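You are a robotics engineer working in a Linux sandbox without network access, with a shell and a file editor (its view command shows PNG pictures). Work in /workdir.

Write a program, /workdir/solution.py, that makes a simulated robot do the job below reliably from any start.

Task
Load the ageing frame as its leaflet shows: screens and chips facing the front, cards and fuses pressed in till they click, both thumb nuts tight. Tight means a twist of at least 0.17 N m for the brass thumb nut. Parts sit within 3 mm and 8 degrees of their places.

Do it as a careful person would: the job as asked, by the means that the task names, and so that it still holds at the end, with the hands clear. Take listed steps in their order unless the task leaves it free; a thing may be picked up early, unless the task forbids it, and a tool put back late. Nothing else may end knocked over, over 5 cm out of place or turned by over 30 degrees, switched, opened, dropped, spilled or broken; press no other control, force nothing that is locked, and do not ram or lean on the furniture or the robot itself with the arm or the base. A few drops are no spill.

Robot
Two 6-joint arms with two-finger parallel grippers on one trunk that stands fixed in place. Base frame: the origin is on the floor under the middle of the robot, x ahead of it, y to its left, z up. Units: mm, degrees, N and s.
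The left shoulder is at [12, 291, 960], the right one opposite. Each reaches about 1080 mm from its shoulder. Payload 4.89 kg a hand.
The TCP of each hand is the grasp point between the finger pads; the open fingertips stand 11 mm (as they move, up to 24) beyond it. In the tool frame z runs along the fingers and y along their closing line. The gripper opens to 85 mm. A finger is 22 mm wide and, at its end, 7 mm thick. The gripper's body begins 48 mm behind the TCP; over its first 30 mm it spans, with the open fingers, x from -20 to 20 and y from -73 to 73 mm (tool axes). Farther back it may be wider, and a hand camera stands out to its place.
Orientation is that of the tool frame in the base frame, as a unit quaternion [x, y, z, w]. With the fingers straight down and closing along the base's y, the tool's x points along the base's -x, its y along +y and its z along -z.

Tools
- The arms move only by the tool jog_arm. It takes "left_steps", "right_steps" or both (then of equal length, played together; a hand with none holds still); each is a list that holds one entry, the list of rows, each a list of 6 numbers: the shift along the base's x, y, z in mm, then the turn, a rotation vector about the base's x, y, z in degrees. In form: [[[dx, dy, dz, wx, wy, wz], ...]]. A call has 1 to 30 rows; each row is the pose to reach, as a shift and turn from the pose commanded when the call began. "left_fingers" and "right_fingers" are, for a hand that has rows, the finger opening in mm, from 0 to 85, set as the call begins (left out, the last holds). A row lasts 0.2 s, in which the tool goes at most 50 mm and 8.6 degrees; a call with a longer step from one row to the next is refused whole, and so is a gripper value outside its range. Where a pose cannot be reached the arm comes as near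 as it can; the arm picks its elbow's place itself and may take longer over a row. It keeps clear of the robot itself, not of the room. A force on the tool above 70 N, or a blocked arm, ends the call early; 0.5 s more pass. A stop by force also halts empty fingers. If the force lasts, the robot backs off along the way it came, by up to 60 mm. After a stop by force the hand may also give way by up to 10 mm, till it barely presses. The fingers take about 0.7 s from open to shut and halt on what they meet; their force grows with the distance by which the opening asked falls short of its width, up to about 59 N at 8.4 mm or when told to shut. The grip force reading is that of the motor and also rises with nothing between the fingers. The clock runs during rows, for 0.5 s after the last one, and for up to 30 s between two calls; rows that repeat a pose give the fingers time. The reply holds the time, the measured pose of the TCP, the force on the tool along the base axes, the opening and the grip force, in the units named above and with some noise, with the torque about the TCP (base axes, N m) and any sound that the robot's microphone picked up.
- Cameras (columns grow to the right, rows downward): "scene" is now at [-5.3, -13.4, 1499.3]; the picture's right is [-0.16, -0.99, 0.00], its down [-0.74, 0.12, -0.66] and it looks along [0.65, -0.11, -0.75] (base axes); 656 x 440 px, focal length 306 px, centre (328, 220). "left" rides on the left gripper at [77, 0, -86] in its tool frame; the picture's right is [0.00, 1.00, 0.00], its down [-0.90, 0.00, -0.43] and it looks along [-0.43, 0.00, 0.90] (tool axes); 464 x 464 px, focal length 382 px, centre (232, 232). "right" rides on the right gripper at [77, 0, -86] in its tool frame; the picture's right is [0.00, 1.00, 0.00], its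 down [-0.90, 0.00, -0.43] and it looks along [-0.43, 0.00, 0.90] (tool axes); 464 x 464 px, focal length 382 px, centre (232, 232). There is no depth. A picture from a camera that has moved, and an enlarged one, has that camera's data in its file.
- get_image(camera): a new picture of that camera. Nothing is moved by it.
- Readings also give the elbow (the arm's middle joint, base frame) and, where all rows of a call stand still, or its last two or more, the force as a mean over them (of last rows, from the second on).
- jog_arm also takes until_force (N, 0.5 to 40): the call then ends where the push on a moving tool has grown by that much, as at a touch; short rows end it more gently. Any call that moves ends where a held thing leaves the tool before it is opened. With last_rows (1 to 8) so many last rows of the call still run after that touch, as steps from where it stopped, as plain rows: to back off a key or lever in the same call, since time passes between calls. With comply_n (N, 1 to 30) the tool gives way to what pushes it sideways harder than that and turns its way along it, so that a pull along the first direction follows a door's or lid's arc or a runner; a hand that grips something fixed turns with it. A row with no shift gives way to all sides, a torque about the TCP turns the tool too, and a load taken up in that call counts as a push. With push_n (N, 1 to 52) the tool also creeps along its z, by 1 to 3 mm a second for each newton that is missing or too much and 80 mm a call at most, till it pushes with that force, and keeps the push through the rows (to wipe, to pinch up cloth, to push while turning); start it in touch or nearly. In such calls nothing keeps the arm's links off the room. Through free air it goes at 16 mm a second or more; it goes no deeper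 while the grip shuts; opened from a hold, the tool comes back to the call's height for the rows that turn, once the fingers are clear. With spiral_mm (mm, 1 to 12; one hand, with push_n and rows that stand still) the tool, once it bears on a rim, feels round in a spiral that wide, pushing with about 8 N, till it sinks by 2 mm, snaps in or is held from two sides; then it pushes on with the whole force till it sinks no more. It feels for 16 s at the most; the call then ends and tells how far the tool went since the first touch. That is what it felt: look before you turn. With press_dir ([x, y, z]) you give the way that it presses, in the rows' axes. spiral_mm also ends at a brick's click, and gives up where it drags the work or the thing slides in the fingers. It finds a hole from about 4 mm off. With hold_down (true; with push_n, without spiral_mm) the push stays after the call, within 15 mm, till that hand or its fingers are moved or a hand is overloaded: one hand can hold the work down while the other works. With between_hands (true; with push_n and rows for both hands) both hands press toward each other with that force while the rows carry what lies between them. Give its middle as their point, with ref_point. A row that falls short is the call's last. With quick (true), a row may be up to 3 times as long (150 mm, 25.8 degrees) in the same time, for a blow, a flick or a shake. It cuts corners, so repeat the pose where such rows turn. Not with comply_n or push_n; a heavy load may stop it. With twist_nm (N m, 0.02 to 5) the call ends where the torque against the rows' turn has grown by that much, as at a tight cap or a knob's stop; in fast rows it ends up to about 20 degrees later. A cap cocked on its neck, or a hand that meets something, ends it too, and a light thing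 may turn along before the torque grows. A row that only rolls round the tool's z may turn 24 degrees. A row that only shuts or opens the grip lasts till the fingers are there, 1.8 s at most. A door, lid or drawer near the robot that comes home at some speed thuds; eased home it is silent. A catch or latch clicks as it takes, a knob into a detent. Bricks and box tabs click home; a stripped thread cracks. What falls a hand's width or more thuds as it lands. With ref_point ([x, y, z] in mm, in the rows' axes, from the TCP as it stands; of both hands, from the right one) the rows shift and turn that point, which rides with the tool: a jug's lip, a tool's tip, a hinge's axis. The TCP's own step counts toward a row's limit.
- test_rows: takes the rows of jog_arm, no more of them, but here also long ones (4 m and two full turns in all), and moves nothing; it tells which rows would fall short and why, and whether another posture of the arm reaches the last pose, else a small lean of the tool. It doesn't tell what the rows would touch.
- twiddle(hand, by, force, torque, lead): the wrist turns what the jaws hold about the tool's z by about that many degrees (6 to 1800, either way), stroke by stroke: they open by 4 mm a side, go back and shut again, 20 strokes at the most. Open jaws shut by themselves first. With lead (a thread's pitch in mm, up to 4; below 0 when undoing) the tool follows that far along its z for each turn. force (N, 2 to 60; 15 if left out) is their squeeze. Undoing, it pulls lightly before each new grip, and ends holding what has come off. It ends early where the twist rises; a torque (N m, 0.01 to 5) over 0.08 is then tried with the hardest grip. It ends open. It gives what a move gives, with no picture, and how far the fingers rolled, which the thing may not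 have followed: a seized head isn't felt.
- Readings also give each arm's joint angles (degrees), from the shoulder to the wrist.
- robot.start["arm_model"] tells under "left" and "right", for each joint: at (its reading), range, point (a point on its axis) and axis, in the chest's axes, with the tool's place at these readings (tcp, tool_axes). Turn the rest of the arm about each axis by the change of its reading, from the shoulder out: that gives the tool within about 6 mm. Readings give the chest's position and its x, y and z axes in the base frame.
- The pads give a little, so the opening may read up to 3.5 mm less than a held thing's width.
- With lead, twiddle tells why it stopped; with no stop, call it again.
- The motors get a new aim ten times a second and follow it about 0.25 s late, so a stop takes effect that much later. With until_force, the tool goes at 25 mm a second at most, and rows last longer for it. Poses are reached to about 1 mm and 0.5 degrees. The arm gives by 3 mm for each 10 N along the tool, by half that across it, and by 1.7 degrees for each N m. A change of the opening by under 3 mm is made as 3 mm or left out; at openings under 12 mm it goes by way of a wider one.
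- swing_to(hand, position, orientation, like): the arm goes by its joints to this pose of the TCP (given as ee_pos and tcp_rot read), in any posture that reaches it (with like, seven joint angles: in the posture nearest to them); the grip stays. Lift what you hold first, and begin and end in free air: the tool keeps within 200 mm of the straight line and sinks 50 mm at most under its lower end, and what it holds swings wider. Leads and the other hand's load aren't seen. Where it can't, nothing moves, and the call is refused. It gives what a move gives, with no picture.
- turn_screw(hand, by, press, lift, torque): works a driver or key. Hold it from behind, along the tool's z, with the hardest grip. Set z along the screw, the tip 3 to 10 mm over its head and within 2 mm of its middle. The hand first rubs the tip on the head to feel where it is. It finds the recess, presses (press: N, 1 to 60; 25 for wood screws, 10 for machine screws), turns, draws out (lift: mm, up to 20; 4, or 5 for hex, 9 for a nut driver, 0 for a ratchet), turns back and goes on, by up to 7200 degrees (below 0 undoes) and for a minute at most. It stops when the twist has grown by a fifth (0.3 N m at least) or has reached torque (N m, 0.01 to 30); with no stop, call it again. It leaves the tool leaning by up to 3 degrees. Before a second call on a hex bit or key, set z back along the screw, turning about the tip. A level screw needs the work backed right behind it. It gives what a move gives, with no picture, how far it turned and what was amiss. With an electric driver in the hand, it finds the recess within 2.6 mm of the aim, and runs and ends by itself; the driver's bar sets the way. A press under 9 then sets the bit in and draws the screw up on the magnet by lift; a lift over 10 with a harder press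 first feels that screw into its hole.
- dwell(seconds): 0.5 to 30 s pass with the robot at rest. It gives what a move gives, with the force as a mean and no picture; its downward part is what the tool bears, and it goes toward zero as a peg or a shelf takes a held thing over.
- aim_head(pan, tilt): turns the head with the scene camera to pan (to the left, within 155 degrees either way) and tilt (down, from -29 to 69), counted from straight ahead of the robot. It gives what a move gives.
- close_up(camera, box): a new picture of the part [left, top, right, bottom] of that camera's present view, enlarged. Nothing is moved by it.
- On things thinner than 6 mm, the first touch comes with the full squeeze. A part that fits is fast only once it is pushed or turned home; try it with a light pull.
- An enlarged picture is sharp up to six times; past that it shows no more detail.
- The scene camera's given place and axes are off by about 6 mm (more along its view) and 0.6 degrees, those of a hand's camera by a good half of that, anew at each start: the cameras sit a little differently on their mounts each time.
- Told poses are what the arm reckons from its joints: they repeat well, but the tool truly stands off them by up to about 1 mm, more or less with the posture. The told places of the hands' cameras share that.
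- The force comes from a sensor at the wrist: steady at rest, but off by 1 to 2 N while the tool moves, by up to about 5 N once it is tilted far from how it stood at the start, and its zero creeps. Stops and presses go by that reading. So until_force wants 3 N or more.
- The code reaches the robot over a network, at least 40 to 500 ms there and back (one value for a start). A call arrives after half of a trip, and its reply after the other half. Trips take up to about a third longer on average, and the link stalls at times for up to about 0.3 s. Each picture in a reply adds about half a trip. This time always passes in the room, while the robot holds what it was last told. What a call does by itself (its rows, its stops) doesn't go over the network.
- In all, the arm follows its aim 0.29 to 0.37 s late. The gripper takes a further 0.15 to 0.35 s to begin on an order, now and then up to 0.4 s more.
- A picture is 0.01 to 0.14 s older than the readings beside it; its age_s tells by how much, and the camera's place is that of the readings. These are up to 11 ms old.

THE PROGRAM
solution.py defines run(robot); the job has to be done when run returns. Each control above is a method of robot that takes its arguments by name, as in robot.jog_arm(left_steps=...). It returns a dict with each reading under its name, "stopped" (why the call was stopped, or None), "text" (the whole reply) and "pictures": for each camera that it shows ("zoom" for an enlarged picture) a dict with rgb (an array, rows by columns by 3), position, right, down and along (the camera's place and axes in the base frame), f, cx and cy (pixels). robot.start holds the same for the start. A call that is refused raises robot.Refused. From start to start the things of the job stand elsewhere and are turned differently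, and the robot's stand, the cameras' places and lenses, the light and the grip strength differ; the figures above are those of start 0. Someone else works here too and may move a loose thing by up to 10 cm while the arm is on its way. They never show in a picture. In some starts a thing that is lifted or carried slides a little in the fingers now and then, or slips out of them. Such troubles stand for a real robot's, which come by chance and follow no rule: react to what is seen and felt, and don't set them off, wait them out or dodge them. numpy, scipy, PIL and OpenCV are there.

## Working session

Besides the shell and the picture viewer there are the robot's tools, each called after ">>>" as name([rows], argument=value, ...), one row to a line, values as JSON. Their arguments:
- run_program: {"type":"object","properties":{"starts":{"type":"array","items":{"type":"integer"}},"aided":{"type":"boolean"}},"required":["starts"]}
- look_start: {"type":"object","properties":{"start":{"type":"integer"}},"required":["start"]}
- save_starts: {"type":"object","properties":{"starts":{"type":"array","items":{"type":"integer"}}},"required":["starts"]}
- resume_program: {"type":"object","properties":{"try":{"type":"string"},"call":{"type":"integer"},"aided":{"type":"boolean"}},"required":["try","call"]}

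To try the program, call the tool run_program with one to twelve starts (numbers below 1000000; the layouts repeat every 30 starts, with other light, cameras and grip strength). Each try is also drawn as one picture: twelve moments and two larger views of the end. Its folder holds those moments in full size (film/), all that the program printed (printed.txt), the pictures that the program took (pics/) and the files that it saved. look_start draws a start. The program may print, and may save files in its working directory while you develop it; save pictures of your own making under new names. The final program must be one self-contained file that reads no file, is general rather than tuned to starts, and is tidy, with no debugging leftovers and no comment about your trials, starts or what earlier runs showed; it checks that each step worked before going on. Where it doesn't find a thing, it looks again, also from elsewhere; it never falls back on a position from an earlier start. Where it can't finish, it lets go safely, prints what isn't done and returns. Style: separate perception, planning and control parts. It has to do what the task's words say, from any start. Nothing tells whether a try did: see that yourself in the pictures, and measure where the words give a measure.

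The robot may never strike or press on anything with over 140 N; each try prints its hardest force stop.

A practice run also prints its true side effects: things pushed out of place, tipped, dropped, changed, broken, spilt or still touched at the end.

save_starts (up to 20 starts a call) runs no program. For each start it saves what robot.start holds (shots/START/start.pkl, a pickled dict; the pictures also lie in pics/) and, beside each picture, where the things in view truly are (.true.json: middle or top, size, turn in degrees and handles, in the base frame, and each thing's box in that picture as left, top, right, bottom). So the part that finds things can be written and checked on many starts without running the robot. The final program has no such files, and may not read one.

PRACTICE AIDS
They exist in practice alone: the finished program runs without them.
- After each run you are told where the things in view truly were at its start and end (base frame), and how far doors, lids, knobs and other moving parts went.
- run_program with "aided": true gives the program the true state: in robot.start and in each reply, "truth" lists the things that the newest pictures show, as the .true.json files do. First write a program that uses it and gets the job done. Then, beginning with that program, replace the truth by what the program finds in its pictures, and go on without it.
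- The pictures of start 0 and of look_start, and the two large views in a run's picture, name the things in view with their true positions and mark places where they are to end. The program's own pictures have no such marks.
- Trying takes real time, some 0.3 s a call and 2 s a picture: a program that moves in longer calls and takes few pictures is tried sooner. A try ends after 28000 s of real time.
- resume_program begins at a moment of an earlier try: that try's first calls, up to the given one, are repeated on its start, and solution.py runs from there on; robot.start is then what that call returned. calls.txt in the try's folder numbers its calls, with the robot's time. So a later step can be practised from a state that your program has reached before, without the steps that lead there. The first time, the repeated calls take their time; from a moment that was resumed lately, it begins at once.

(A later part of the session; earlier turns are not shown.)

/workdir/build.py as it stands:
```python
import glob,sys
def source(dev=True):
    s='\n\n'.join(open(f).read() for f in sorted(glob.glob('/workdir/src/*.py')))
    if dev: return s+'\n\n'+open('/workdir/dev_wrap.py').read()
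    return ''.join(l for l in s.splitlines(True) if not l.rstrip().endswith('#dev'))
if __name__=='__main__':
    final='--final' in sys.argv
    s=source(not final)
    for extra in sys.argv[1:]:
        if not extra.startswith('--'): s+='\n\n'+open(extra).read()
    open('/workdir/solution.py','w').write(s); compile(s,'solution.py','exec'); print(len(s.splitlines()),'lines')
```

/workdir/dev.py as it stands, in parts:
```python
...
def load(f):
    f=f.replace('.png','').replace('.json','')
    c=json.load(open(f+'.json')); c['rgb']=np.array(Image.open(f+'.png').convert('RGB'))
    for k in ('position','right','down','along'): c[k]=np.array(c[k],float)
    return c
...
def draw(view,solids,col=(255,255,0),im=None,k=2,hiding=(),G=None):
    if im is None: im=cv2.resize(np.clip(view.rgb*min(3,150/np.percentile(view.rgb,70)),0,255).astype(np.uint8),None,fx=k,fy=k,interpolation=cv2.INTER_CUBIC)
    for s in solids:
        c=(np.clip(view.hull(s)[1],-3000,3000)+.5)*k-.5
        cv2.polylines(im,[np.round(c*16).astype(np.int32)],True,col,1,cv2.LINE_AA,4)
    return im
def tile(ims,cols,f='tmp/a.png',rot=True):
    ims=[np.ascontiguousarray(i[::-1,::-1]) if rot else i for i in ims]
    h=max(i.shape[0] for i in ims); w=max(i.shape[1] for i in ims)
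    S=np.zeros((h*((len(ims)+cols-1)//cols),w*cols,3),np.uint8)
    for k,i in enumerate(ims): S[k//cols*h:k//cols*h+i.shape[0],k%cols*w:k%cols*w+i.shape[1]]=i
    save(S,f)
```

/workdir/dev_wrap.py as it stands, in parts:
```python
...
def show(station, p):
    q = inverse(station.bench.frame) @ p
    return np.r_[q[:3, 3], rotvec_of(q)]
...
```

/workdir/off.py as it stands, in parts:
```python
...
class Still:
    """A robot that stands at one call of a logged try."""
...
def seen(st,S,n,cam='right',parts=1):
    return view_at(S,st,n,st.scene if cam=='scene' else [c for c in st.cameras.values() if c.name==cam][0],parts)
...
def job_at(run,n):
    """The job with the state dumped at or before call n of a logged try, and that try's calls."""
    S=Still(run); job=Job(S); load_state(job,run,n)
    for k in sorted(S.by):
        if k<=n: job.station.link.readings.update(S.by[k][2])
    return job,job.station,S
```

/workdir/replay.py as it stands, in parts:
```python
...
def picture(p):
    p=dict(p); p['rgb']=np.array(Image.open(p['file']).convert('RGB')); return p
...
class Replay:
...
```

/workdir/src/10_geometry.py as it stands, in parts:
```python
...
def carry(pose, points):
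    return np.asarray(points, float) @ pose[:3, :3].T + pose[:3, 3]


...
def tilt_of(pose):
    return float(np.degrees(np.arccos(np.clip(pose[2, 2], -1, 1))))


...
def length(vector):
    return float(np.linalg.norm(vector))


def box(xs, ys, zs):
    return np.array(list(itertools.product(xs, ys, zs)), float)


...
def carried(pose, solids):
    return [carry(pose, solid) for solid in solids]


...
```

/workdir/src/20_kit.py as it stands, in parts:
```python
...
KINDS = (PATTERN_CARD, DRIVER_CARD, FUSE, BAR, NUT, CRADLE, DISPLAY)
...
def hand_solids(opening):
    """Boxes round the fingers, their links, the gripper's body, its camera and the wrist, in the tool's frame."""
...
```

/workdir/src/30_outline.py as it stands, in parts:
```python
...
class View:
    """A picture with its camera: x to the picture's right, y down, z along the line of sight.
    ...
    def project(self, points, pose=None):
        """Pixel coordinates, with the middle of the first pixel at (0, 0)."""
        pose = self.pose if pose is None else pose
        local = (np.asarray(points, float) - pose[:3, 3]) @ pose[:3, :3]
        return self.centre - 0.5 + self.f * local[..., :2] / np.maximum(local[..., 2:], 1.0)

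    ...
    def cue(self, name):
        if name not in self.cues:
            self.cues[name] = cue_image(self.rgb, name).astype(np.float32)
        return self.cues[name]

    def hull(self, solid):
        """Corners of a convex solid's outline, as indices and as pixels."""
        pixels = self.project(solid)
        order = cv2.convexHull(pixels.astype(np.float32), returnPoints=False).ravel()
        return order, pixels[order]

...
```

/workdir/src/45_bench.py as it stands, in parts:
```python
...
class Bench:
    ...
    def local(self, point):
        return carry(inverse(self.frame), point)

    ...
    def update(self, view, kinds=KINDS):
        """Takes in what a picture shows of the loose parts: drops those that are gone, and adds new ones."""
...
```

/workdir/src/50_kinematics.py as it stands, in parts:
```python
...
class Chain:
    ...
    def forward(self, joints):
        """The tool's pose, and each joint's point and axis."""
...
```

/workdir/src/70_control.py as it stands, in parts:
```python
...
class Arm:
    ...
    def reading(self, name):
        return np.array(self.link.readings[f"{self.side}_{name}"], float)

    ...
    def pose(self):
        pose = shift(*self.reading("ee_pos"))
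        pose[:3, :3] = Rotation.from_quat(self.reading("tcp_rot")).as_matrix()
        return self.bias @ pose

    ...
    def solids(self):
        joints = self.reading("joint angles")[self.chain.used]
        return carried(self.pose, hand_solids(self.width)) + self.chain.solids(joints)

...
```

View /workdir/tmp/a.png

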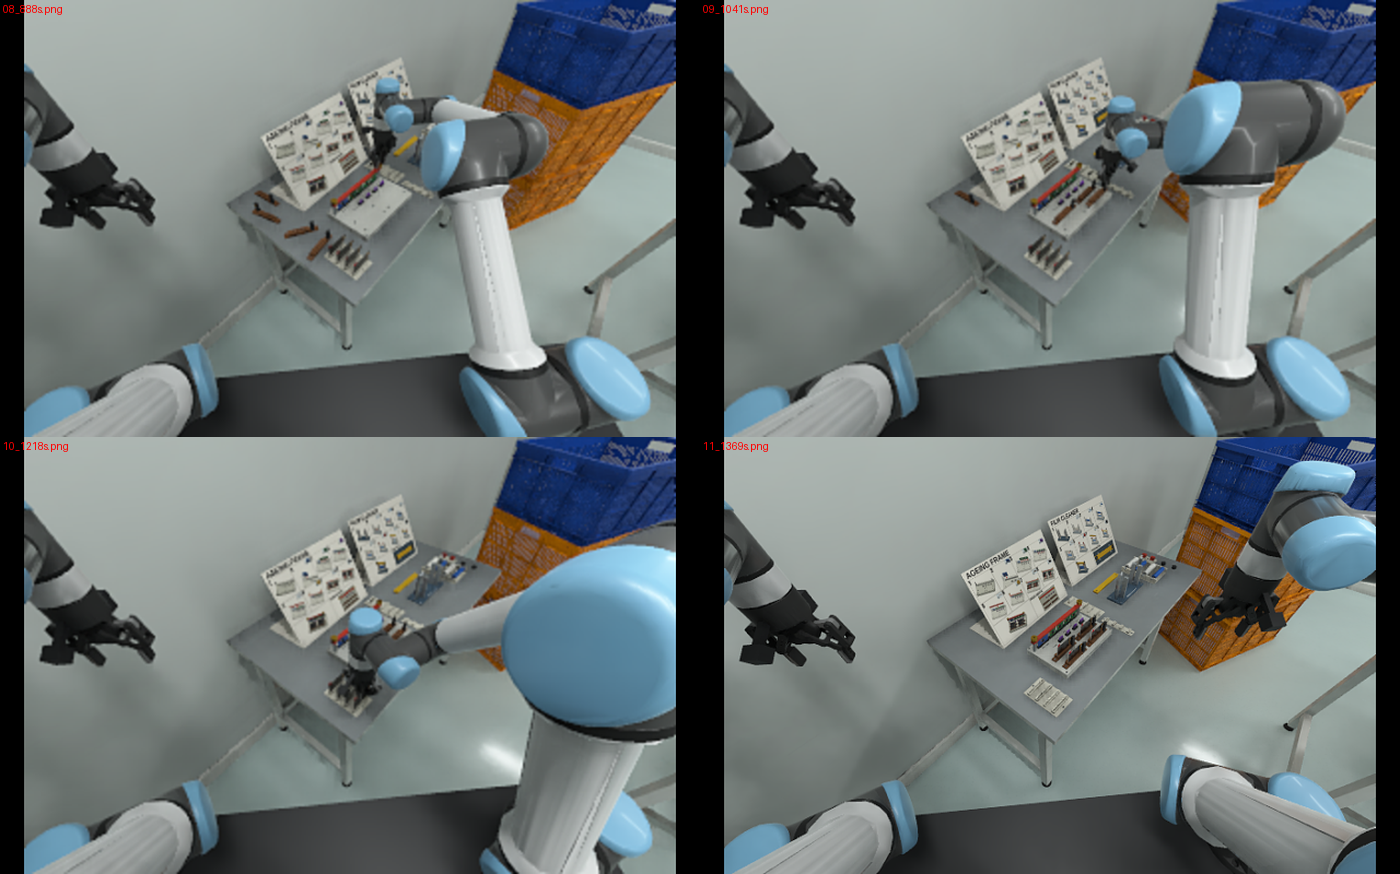

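```bash
cd /workdir && cat > tmp/t7.py <<'E'
exec(open('/workdir/off.py').read())
job,st,S=job_at('19:13',420)
arm=st.arms[1]; b=st.bench
print('leaflet',show(st,b.leaflet))
for n in (419,420,421,422,423,424,425,426,427,434):
    st.link.readings.update(S.by[n][2])
    j=arm.reading('joint angles')[arm.chain.used]
    _,pts,ax=arm.chain.forward(j)
    sol=arm.chain.solids(j)
    print(n,j.round(),'pts',[b.local(p).round().tolist() for p in pts[2:]],'max v',[round(b.local(s)[:,1].max()) for s in sol], round(max(b.local(s)[:,1].max() for s in carried(arm.pose,hand_solids(85)))))
print(arm.chain.points, arm.chain.axes)
# wall foot in the scene picture
ims=[]
for run in ('19:13','19:21','19:10'):
    job,st,S=job_at(run,100); b=st.bench
    last=max(n for n in S.by if S.by[n][1]=='get_image' and 'scene' in S.by[n][2]['pictures'])
    v=seen(st,S,last,'scene')
    im=dev.draw(v,carried(b.ground,[box((-350,900),(-207,440),(-1,0))]),k=2)
    for y,c in ((450,(255,0,0)),(500,(0,255,0)),(550,(0,0,255))):
        im=dev.draw(v,carried(b.ground,[box((-900,900),(y,y+.1),(-740,-739.9))]),c,im=im,k=2)
    ims.append(im[:,200:1200])
dev.tile(ims[:2],2,rot=False)
E
python3 tmp/t7.py
```

```text
leaflet [ 30. 187. -28.   0.   0.   3.]
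419 [13. 48. 35. 84. 86.  7.] pts [[-597.0, 99.0, 474.0], [-266.0, 304.0, 521.0], [-199.0, 196.0, 521.0], [-109.0, 244.0, 423.0]] max v [86, 373, 370, 314] 323
420 [  5.  45.  40.  81.  84. -83.] pts [[-636.0, 123.0, 494.0], [-337.0, 373.0, 529.0], [-255.0, 276.0, 529.0], [-177.0, 327.0, 423.0]] max v [126, 444, 441, 402] 416
421 [  4.  45.  39.  80.  83. -90.] pts [[-638.0, 128.0, 492.0], [-342.0, 383.0, 530.0], [-259.0, 287.0, 530.0], [-182.0, 336.0, 423.0]] max v [133, 453, 451, 410] 430
422 [  4.  45.  39.  79.  82. -92.] pts [[-637.0, 128.0, 491.0], [-342.0, 383.0, 529.0], [-259.0, 287.0, 529.0], [-182.0, 336.0, 422.0]] max v [133, 454, 451, 410] 430
423 [  5.  44.  41.  80.  82. -92.] pts [[-639.0, 122.0, 496.0], [-340.0, 374.0, 529.0], [-258.0, 276.0, 529.0], [-181.0, 324.0, 421.0]] max v [126, 444, 441, 396] 420
424 [  4.  44.  40.  79.  82. -99.] pts [[-642.0, 126.0, 496.0], [-348.0, 383.0, 533.0], [-265.0, 287.0, 533.0], [-188.0, 335.0, 425.0]] max v [132, 453, 450, 409] 430
425 [   4.   42.   44.   79.   81. -103.] pts [[-650.0, 118.0, 507.0], [-355.0, 374.0, 533.0], [-271.0, 278.0, 533.0], [-196.0, 323.0, 423.0]] max v [123, 444, 442, 396] 420
426 [  4.  41.  45.  80.  82. -60.] pts [[-653.0, 116.0, 510.0], [-359.0, 374.0, 534.0], [-275.0, 278.0, 534.0], [-199.0, 324.0, 424.0]] max v [122, 443, 441, 397] 415
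427 [ -1.  34.  97. 147.  77. -40.] pts [[-698.0, 103.0, 542.0], [-493.0, 313.0, 281.0], [-402.0, 224.0, 281.0], [-301.0, 295.0, 214.0]] max v [117, 395, 381, 369] 375
434 [  0.  41.  96. 152.  77. -38.] pts [[-667.0, 126.0, 513.0], [-474.0, 316.0, 230.0], [-385.0, 225.0, 230.0], [-282.0, 296.0, 163.0]] max v [138, 398, 384, 369] 376
[[  59.88  419.89  960.  ]
 [  19.56  287.9   960.  ]
 [ 112.28  396.58 1381.2 ]
 [ 486.06  282.4  1350.8 ]
 [ 448.93  160.91 1350.8 ]
 [ 544.53  131.69 1250.8 ]] [[ 0.    0.   -1.  ]
 [ 0.29  0.96  0.  ]
 [ 0.29  0.96  0.  ]
 [-0.29 -0.96  0.  ]
 [ 0.96 -0.29 -0.  ]
 [ 0.    0.    1.  ]]Traceback (most recent call last):
  File "/workdir/tmp/t7.py", line 16, in <module>
    last=max(n for n in S.by if S.by[n][1]=='get_image' and 'scene' in S.by[n][2]['pictures'])
ValueError: max() iterable argument is empty
```

View /workdir/tmp/a.png

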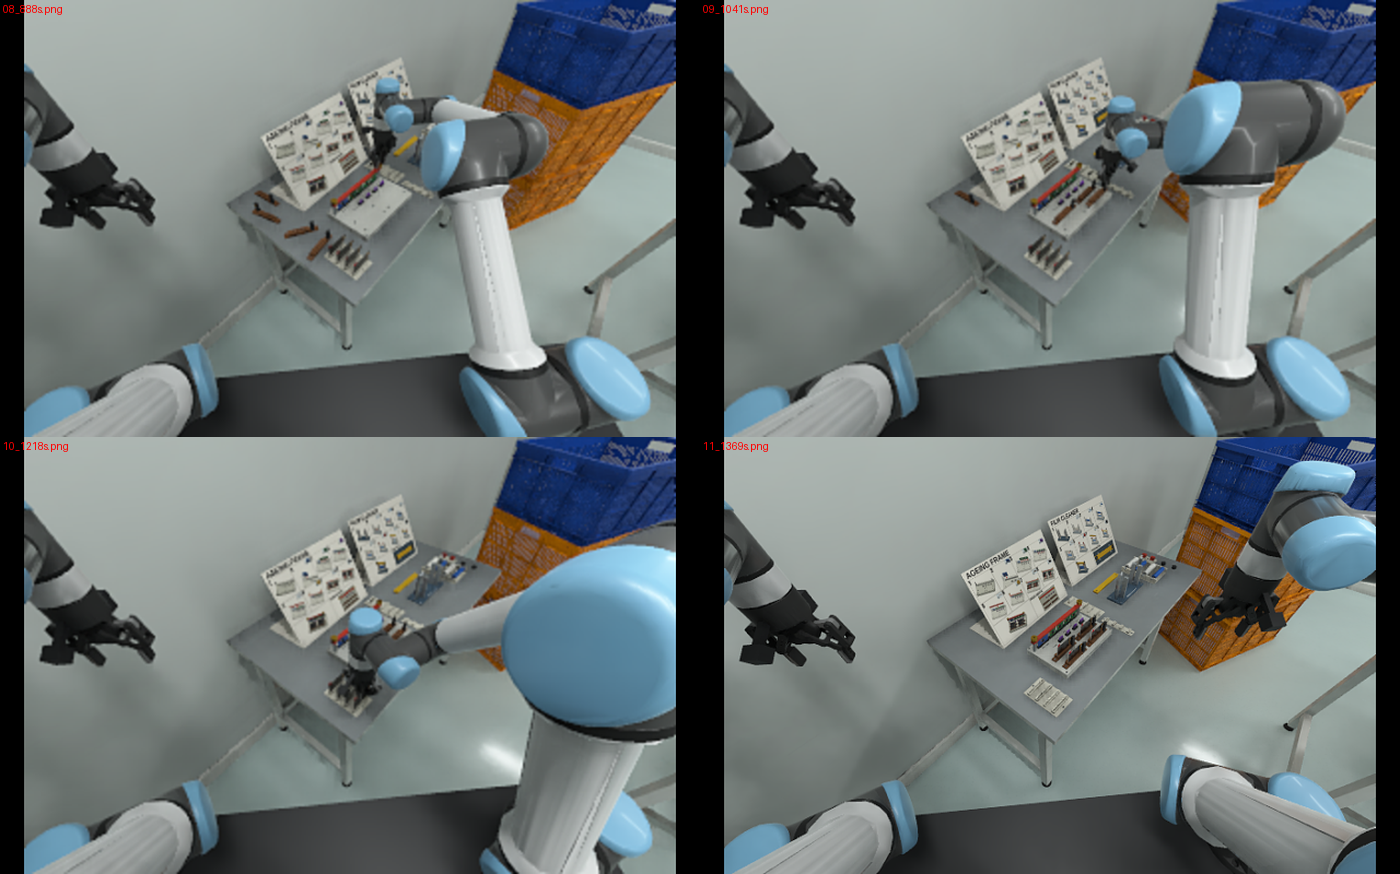

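```bash
cd /workdir && cat > tmp/t7.py <<'E'
exec(open('/workdir/off.py').read())
ims=[]
for run in ('19:13','19:21','19:10','19:1'):
    job,st,S=job_at(run,100); b=st.bench
    first=min(n for n in S.by if 'scene' in S.by[n][2]['pictures'] and n>0)
    v=seen(st,S,first,'scene')
    im=dev.draw(v,carried(b.ground,[box((-350,900),(-207,440),(-1,0))]),k=2)
    for y,c in ((450,(255,0,0)),(500,(0,255,0)),(550,(0,0,255))):
        im=dev.draw(v,carried(b.ground,[box((-900,900),(y,y+.1),(-740,-739.9))]),c,im=im,k=2)
    ims.append(im[100:800,300:1100]); print(b.frame[:3,3], show(st,b.leaflet))
dev.tile(ims,2,rot=False)
E
python3 tmp/t7.py
```

```text
[ 719.53 -150.66  768.92] [ 30. 187. -28.   0.   0.   3.]
[ 789.89 -149.92  768.02] [-66.  220.  -28.    0.    0.   -4.5]
[ 719.59 -149.74  767.83] [-34. 226. -28.   0.   0.   0.]
[ 719.71 -150.56  768.12] [ 14.  208.  -28.    0.    0.   -1.5]
```

View /workdir/tmp/a.png

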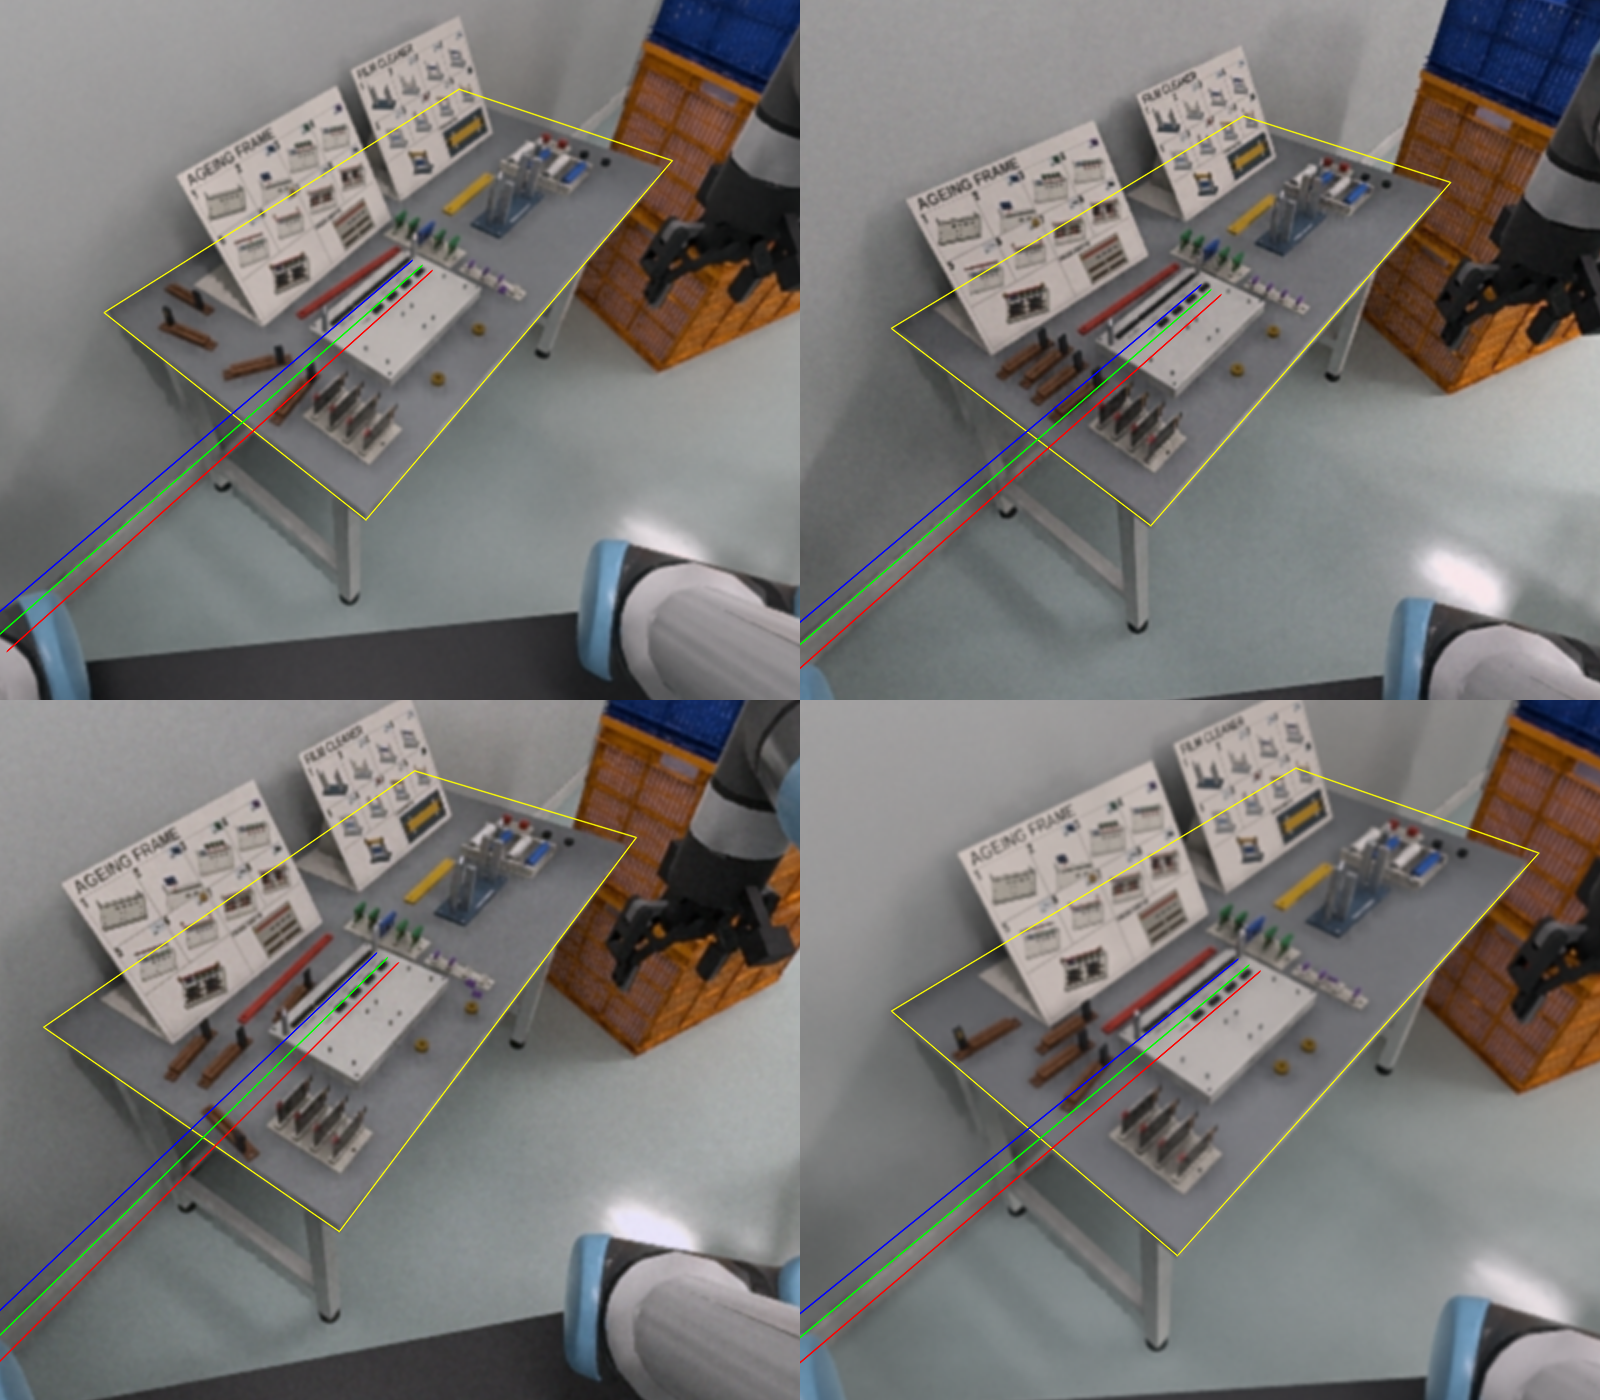

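```bash
cd /workdir
cat > grab.py <<'E'
"""grab.py run:start ...: replays a try with its own code, and saves the arguments of its in-hand fits."""
import sys,glob,pickle,os,numpy as np
sys.path.insert(0,'/workdir')
import replay
for run in sys.argv[1:]:
    r,_,s=run.partition(':'); folder=glob.glob(f'/workdir/runs/{int(r):03d}_start{s}')[0]
    G={}; exec(open(folder+'/solution.py').read(),G)
    rob=replay.Replay(run); out=[]
    G['Logged']=lambda r,*a:r
    V=G['View']; init=V.__init__
    def spy(self,picture,mount=None,blind=(),bias=None):
        init(self,picture,mount,blind,bias); self.src=(dict((k,v) for k,v in picture.items() if k!='rgb'),mount,list(blind),bias)
    V.__init__=spy
    hp=G['held_pose']
    def hook(views,kind,tool,held,width,hiding,*a):
        fit=hp(views,kind,tool,held,width,hiding,*a)
        out.append(dict(run=run,n=rob.dev['n'],views=[v.src for v in views],kind=kind.name,tool=tool,held=held,width=width,hiding=hiding,values=fit.values))
        return fit
    G['held_pose']=hook
    try: G['run'](rob)
    except replay.Ended as e: print('ended',e)
    print(run,len(out)); pickle.dump(out,open(f'/workdir/tmp/held_{r}_{s}.pkl','wb'))
E
(python3 grab.py 19:21 19:10 18:0 > tmp/g1.log 2>&1 &) ; time python3 grab.py 19:1 19:13 18:4; sleep 20; cat tmp/g1.log
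```

```text
Stopped: no part for fuse 4 was found within reach
Not done: fuse 4, clamp bar, thumb nut 1, thumb nut 2, cradle 1, cradle 2, cradle 3, cradle 4, display 1, display 2, display 3, display 4
19:1 9
cradle 4: there is no way to it
cradle 4: there is no way to it
cradle 4: there is no way to it
cradle 4: there is no way to it
cradle 4: there is no way to it
cradle 4: there is no way to it
cradle 4: there is no way to it
The frame is loaded.
19:13 30
Stopped: no part for cradle 4 was found within reach
Not done: cradle 4, display 1, display 2, display 3, display 4
18:4 22
driver card 3: the grip doesn't suit
driver card 4: it isn't there any more
Stopped: no part for driver card 4 was found within reach
Not done: driver card 4, fuse 1, fuse 2, fuse 3, fuse 4, clamp bar, thumb nut 1, thumb nut 2, cradle 1, cradle 2, cradle 3, cradle 4, display 1, display 2, display 3, display 4
19:21 6
fuse 1: it slipped out of the fingers
The frame is loaded.
19:10 31
The frame is loaded.
18:0 36
real	2m42.797s
user	2m38.773s
sys	0m0.779s
```

```bash
cd /workdir && cat >> off.py <<'E'
def held_cases(pattern='*'):
    import glob,pickle
    kinds={k.name:k for k in KINDS}
    for f in sorted(glob.glob(f'/workdir/tmp/held_{pattern}.pkl')):
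        for c in pickle.load(open(f,'rb')):
            c['kind']=kinds[c['kind']]; yield c
def views_of(c): return [View(replay.picture(p),m,bl,bi) for p,m,bl,bi in c['views']]
def crop(v,solids_list,points,size=400,cue=None):
    px=v.project(points); mid=(px.min(0)+px.max(0))/2; half=max(np.ptp(px,axis=0).max()*.65,30); k=size/(2*half)
    src=np.clip(v.rgb*min(3,150/np.percentile(v.rgb,70)),0,255) if cue is None else np.dstack([np.clip(cue*255,0,255)]*3)
    M=np.array([[k,0,size/2-k*mid[0]],[0,k,size/2-k*mid[1]]])
    im=cv2.warpAffine(src.astype(np.uint8),M,(size,size),flags=cv2.INTER_CUBIC)
    for solids,col in solids_list:
        for s in solids:
            cv2.polylines(im,[np.round((np.clip(v.hull(s)[1],-3000,3000)*k+M[:,2])*16).astype(np.int32)],True,col,1,cv2.LINE_AA,4)
    return im
E
cat > tmp/t8.py <<'E'
exec(open('/workdir/off.py').read())
C=list(held_cases())
for c in C:
    if np.abs(c['values']*(1,1,1,.5,.5,.5)).max()>.7: print(c['run'],c['n'],c['kind'].name,c['values'])
ims=[]
for run,n in (('19:21',104),('19:21',150),('19:21',175),('19:21',199)):
    c=[c for c in C if c['run']==run and c['n']==n][0]; V=views_of(c); pose=c['tool']@c['held']; sol=carried(pose,c['kind'].bulk); pts=np.concatenate(sol)
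    ims+=[crop(V[0],[(sol,(255,0,0))],pts),crop(V[0],[],pts,cue=V[0].cue(c['kind'].cue)),crop(V[1],[(sol,(255,0,0))],pts),crop(V[1],[],pts,cue=V[1].cue(c['kind'].cue))]
dev.tile(ims,4,rot=False)
E
python3 tmp/t8.py
```

```text
18:0 320 clamp bar [-1.59  0.24  0.49  0.05  0.32 -0.2 ]
19:13 131 green driver card [-0.63 -0.14  0.84  0.49 -2.4   0.04]
19:13 279 clamp bar [-0.82  0.46  1.02  0.08  0.36 -0.2 ]
19:21 104 blue pattern card [ 1.88 -0.11 -2.13  0.3  -0.82  0.27]
19:21 199 green driver card [-2.89 -0.   -0.2  -0.05 -8.75  0.07]
```

View /workdir/tmp/a.png

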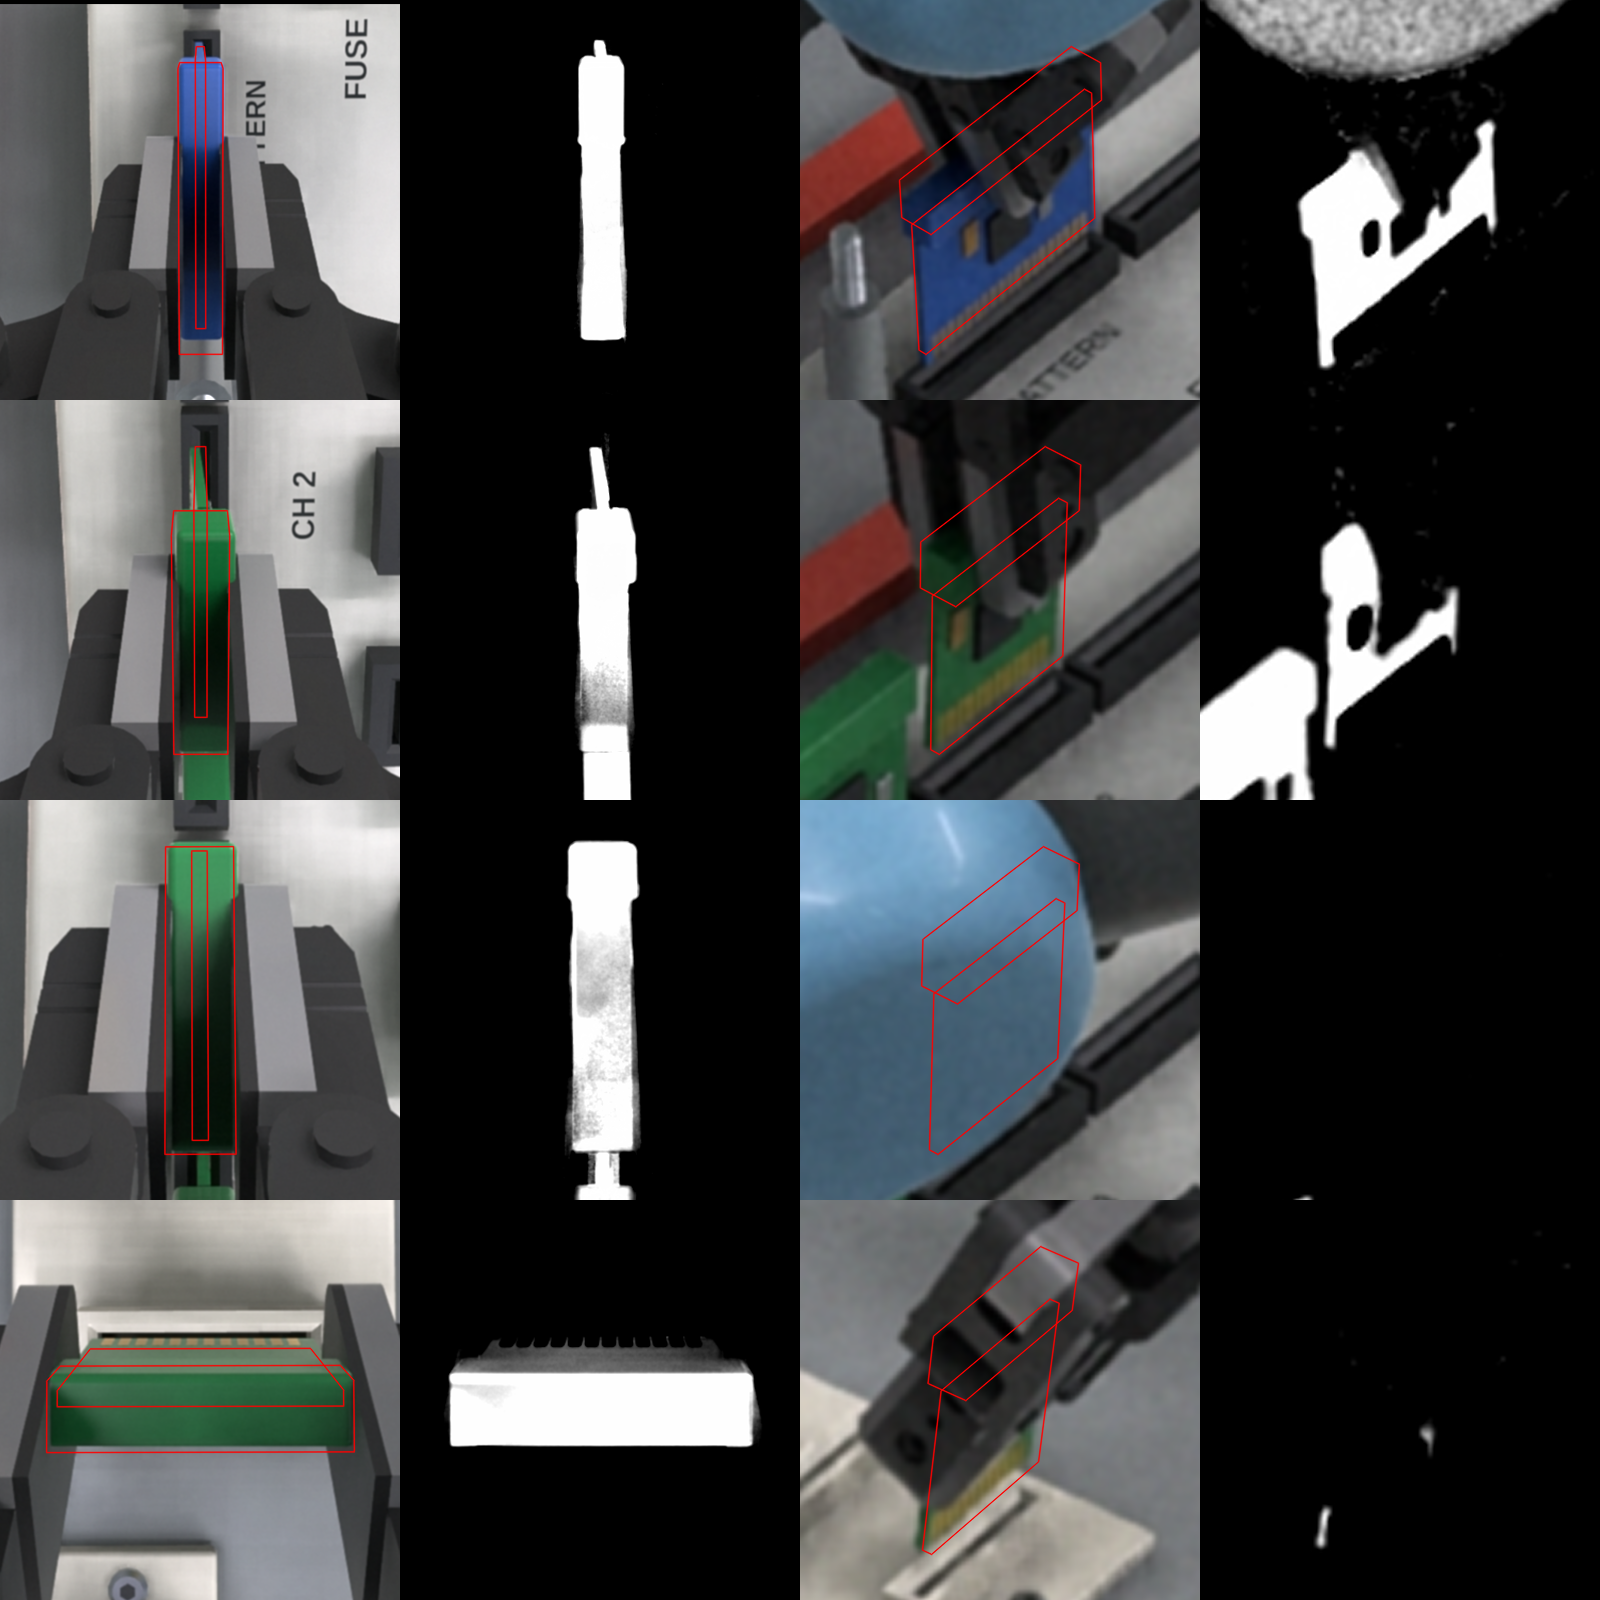

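```bash
cd /workdir && cat > tmp/t9.py <<'E'
exec(open('/workdir/off.py').read())
C=list(held_cases()); S={}
first=True
for c in C:
    if c['run'] not in S: S[c['run']]=Still(c['run'])
    k=c['kind']; pose=c['tool']@c['held']; pts=np.concatenate(k.bulk); mid=carry(pose,(pts.min(0)+pts.max(0))/2)
    T=[t for n in (c['n']-1,c['n']) for t in S[c['run']].by[n][2].get('truth',[]) if k.name.split()[-1] in t['name'] and length(np.array(t['centre'])-mid)<20]
    if T and first: print(T[0]); first=False
    if T:
        t=T[-1]; d=(np.array(t['centre'])-mid)@pose[:3,:3]
        if np.abs(d).max()>1.3 or t['tilt']>1: print(c['run'],c['n'],k.name,'d(part axes)',d,'tilt',t['tilt'],round(tilt_of(pose),1),'yaw',t['yaw'],t['foot_top_z'],'fit',c['values'])
    else: print(c['run'],c['n'],k.name,'no truth')
E
python3 tmp/t9.py
```

```text
18:0 40 blue pattern card no truth
{'name': 'green driver card', 'centre': [707.0, -117.0, 805.0], 'size': [34.0, 8.0, 44.0], 'yaw': -45.0, 'tilt': 1, 'foot_top_z': [782.0, 827.0]}
18:0 104 green driver card no truth
18:0 204 fuse d(part axes) [1.22 0.18 0.62] tilt 90 90.1 yaw 0.0 [780.0, 786.0] fit [ 0.22  0.    0.16 -0.01  0.06  0.01]
18:0 278 fuse d(part axes) [0.93 0.29 1.39] tilt 90 89.8 yaw 0.0 [780.0, 785.0] fit [-0.26 -0.   -0.17 -0.01 -0.24  0.01]
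18:0 320 clamp bar d(part axes) [2.06 0.91 0.29] tilt 0 0.2 yaw -45.0 [837.0, 845.0] fit [-1.59  0.24  0.49  0.05  0.32 -0.2 ]
18:0 327 clamp bar d(part axes) [1.39 0.35 0.59] tilt 0 0.4 yaw -45.0 [813.0, 821.0] fit [-0.07  0.14  0.07  0.03 -0.04  0.04]
18:0 344 thumb nut no truth
18:0 369 thumb nut no truth
18:0 486 display d(part axes) [ 0.22  0.76 -0.33] tilt 90 0.2 yaw -45.0 [816.0, 876.0] fit [ 0.05  0.07  0.07  0.17 -0.1   0.09]
18:0 494 display d(part axes) [ 0.16  1.12 -0.06] tilt 90 0.1 yaw -45.0 [774.0, 834.0] fit [ 0.01  0.22  0.04  0.14 -0.11  0.19]
18:0 512 display d(part axes) [-0.26  0.54  0.36] tilt 90 0.1 yaw -45.0 [816.0, 875.0] fit [ 0.01  0.44 -0.11  0.05  0.03  0.23]
18:0 519 display d(part axes) [-0.35  0.17 -0.24] tilt 90 0.1 yaw -45.0 [774.0, 834.0] fit [ 0.08 -0.02 -0.03 -0.03 -0.03 -0.04]
18:0 534 display d(part axes) [0.15 0.06 0.44] tilt 90 0.3 yaw -45.0 [815.0, 876.0] fit [ 0.02  0.34  0.01  0.15 -0.05  0.27]
18:0 541 display d(part axes) [ 0.66  0.31 -0.04] tilt 90 0.2 yaw -45.0 [774.0, 834.0] fit [-0.01  0.14  0.04  0.11 -0.09  0.11]
18:0 556 display d(part axes) [-0.23  0.47  0.05] tilt 90 0.2 yaw -45.0 [816.0, 876.0] fit [ 0.03  0.46 -0.14  0.02  0.16  0.3 ]
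18:0 565 display d(part axes) [ 0.4   0.18 -0.17] tilt 90 0.3 yaw -45.0 [774.0, 834.0] fit [ 0.03 -0.06 -0.03  0.01 -0.05 -0.09]
18:0 568 display d(part axes) [-0.31  0.    0.06] tilt 89 0.7 yaw -45.0 [816.0, 876.0] fit [ 0.07  0.08 -0.12 -0.15  0.11 -0.03]
18:0 576 display d(part axes) [ 0.75  0.15 -0.04] tilt 91 0.5 yaw -45.0 [774.0, 834.0] fit [ 0.01 -0.03 -0.08  0.02  0.08 -0.04]
18:4 50 blue pattern card no truth
18:4 120 green driver card no truth
18:4 167 fuse d(part axes) [-0.16  0.37  1.43] tilt 0 0.0 yaw -45.0 [783.0, 802.0] fit [-0.06  0.   -0.05  0.   -0.01 -0.  ]
18:4 177 fuse d(part axes) [-0.53  0.17  1.68] tilt 0 0.1 yaw -45.0 [783.0, 802.0] fit [ 0.06  0.    0.04 -0.    0.01  0.  ]
18:4 200 fuse d(part axes) [-0.34  0.96  1.32] tilt 0 0.1 yaw -46.0 [784.0, 803.0] fit [-0.05 -0.   -0.04 -0.   -0.01  0.  ]
18:4 261 fuse d(part axes) [ 0.03 -0.65  0.73] tilt 58 90.1 yaw 0.0 [773.0, 788.0] fit [ 0.34  0.    0.29 -0.    0.26  0.01]
18:4 309 clamp bar d(part axes) [1.47 0.29 0.97] tilt 0 0.1 yaw -45.0 [836.0, 845.0] fit [-0.08  0.08 -0.13 -0.01  0.31 -0.01]
18:4 332 thumb nut no truth
18:4 355 thumb nut no truth
19:1 49 blue pattern card no truth
19:1 144 green driver card no truth
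19:1 192 fuse d(part axes) [-0.55  0.26  1.53] tilt 1 0.1 yaw -45.0 [784.0, 803.0] fit [-0.12  0.   -0.1   0.   -0.03 -0.  ]
19:1 204 fuse d(part axes) [ 0.06 -0.11  1.44] tilt 1 0.1 yaw -45.0 [783.0, 802.0] fit [-0.16  0.   -0.12  0.   -0.03 -0.  ]
19:10 54 blue pattern card no truth
19:10 144 green driver card no truth
19:10 235 fuse d(part axes) [-0.13  0.37  0.71] tilt 90 90.0 yaw 0.0 [780.0, 786.0] fit [ 0.06  0.    0.04 -0.03  0.04  0.03]
19:10 279 fuse d(part axes) [0.18 0.81 0.34] tilt 96 89.7 yaw 1.0 [779.0, 786.0] fit [ 0.15 -0.02  0.08  0.02  0.06 -0.02]
19:10 349 thumb nut no truth
19:10 373 thumb nut no truth
19:10 491 display d(part axes) [0.15 0.5  0.51] tilt 90 0.4 yaw -45.0 [816.0, 876.0] fit [ 0.1   0.39 -0.14 -0.07  0.08  0.23]
19:10 498 display d(part axes) [-0.24 -0.06 -0.22] tilt 90 0.2 yaw -45.0 [774.0, 834.0] fit [ 0.05  0.07  0.01  0.01 -0.08  0.06]
19:10 515 display d(part axes) [-0.52  0.55 -0.18] tilt 90 0.1 yaw -45.0 [816.0, 876.0] fit [ 0.07  0.12 -0.02 -0.    0.01  0.06]
19:10 521 display d(part axes) [-0.14  0.32  0.49] tilt 90 0.0 yaw -45.0 [774.0, 834.0] fit [ 0.03  0.15 -0.07  0.1   0.06  0.12]
19:10 539 display d(part axes) [-0.56 -0.3   0.37] tilt 90 0.2 yaw -45.0 [816.0, 876.0] fit [ 0.1   0.31 -0.07  0.01  0.06  0.23]
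19:10 547 display d(part axes) [-0.5  -0.03 -0.48] tilt 90 0.2 yaw -45.0 [774.0, 835.0] fit [ 0.08  0.19 -0.02  0.02  0.03  0.19]
19:10 564 display d(part axes) [-0.46 -0.14  0.16] tilt 90 0.2 yaw -45.0 [816.0, 876.0] fit [ 0.06  0.36 -0.15 -0.03  0.13  0.22]
19:10 574 display d(part axes) [-0.42 -0.25  0.12] tilt 90 0.1 yaw -45.0 [774.0, 834.0] fit [ 0.05  0.19 -0.06  0.09  0.04  0.16]
19:13 44 blue pattern card no truth
19:13 131 green driver card no truth
19:13 236 fuse d(part axes) [ 0.47 -0.92  0.4 ] tilt 90 90.0 yaw 1.0 [779.0, 785.0] fit [-0.09  0.   -0.06  0.01 -0.08 -0.02]
19:13 301 thumb nut no truth
19:13 324 thumb nut no truth
19:13 347 cradle d(part axes) [-1.36  0.28 -0.28] tilt 0 0.3 yaw -45.0 [784.0, 836.0] fit [ 0.22 -0.15  0.04 -0.03 -0.09 -0.21]
19:13 463 display d(part axes) [-0.48  0.09 -1.56] tilt 90 0.3 yaw -45.0 [815.0, 875.0] fit [ 0.03 -0.04  0.06  0.04 -0.11 -0.03]
19:13 470 display d(part axes) [ 0.07  0.33 -1.12] tilt 90 0.1 yaw -45.0 [774.0, 834.0] fit [-0.04 -0.03 -0.02  0.05 -0.02 -0.05]
19:13 486 display d(part axes) [-0.4   0.58 -1.15] tilt 90 0.3 yaw -45.0 [816.0, 876.0] fit [-0.1  -0.1  -0.01  0.    0.03 -0.15]
19:13 493 display d(part axes) [-0.32  0.3  -1.08] tilt 90 0.1 yaw -45.0 [774.0, 834.0] fit [-0.05 -0.04 -0.01  0.02 -0.02 -0.08]
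19:13 510 display d(part axes) [-0.24  0.78 -1.11] tilt 90 0.4 yaw -45.0 [816.0, 876.0] fit [ 0.03 -0.04  0.05  0.04 -0.08 -0.01]
19:13 517 display d(part axes) [-0.5   0.56 -1.33] tilt 90 0.1 yaw -45.0 [774.0, 834.0] fit [-0.01 -0.03  0.01 -0.   -0.03 -0.04]
19:13 533 display d(part axes) [ 0.28  0.59 -1.11] tilt 90 0.2 yaw -45.0 [816.0, 876.0] fit [-0.11 -0.12 -0.02 -0.    0.04 -0.14]
19:13 542 display d(part axes) [-0.27  0.3  -0.99] tilt 90 0.2 yaw -45.0 [774.0, 834.0] fit [-0.06  0.01 -0.05  0.07  0.08 -0.02]
19:21 104 blue pattern card d(part axes) [ 0.75  0.04 -3.25] tilt 2 0.3 yaw -45.0 [779.0, 824.0] fit [ 1.88 -0.11 -2.13  0.3  -0.82  0.27]
19:21 150 green driver card d(part axes) [ 0.16  0.63 -0.12] tilt 3 0.3 yaw -46.0 [783.0, 827.0] fit [ 0.03  0.13  0.06  0.2  -0.11  0.14]
19:21 175 green driver card d(part axes) [-0.06  0.23 -0.5 ] tilt 2 0.1 yaw -45.0 [783.0, 827.0] fit [ 0.19  0.17  0.14 -0.   -0.09  0.07]
19:21 199 green driver card d(part axes) [0.36 0.86 0.11] tilt 2 0.3 yaw -45.0 [760.0, 805.0] fit [-2.89 -0.   -0.2  -0.05 -8.75  0.07]
19:21 206 green driver card d(part axes) [-0.16  3.93  1.72] tilt 11 0.4 yaw -45.0 [743.0, 788.0] fit [-0.1  -0.   -0.05 -0.01 -0.1   0.01]
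```

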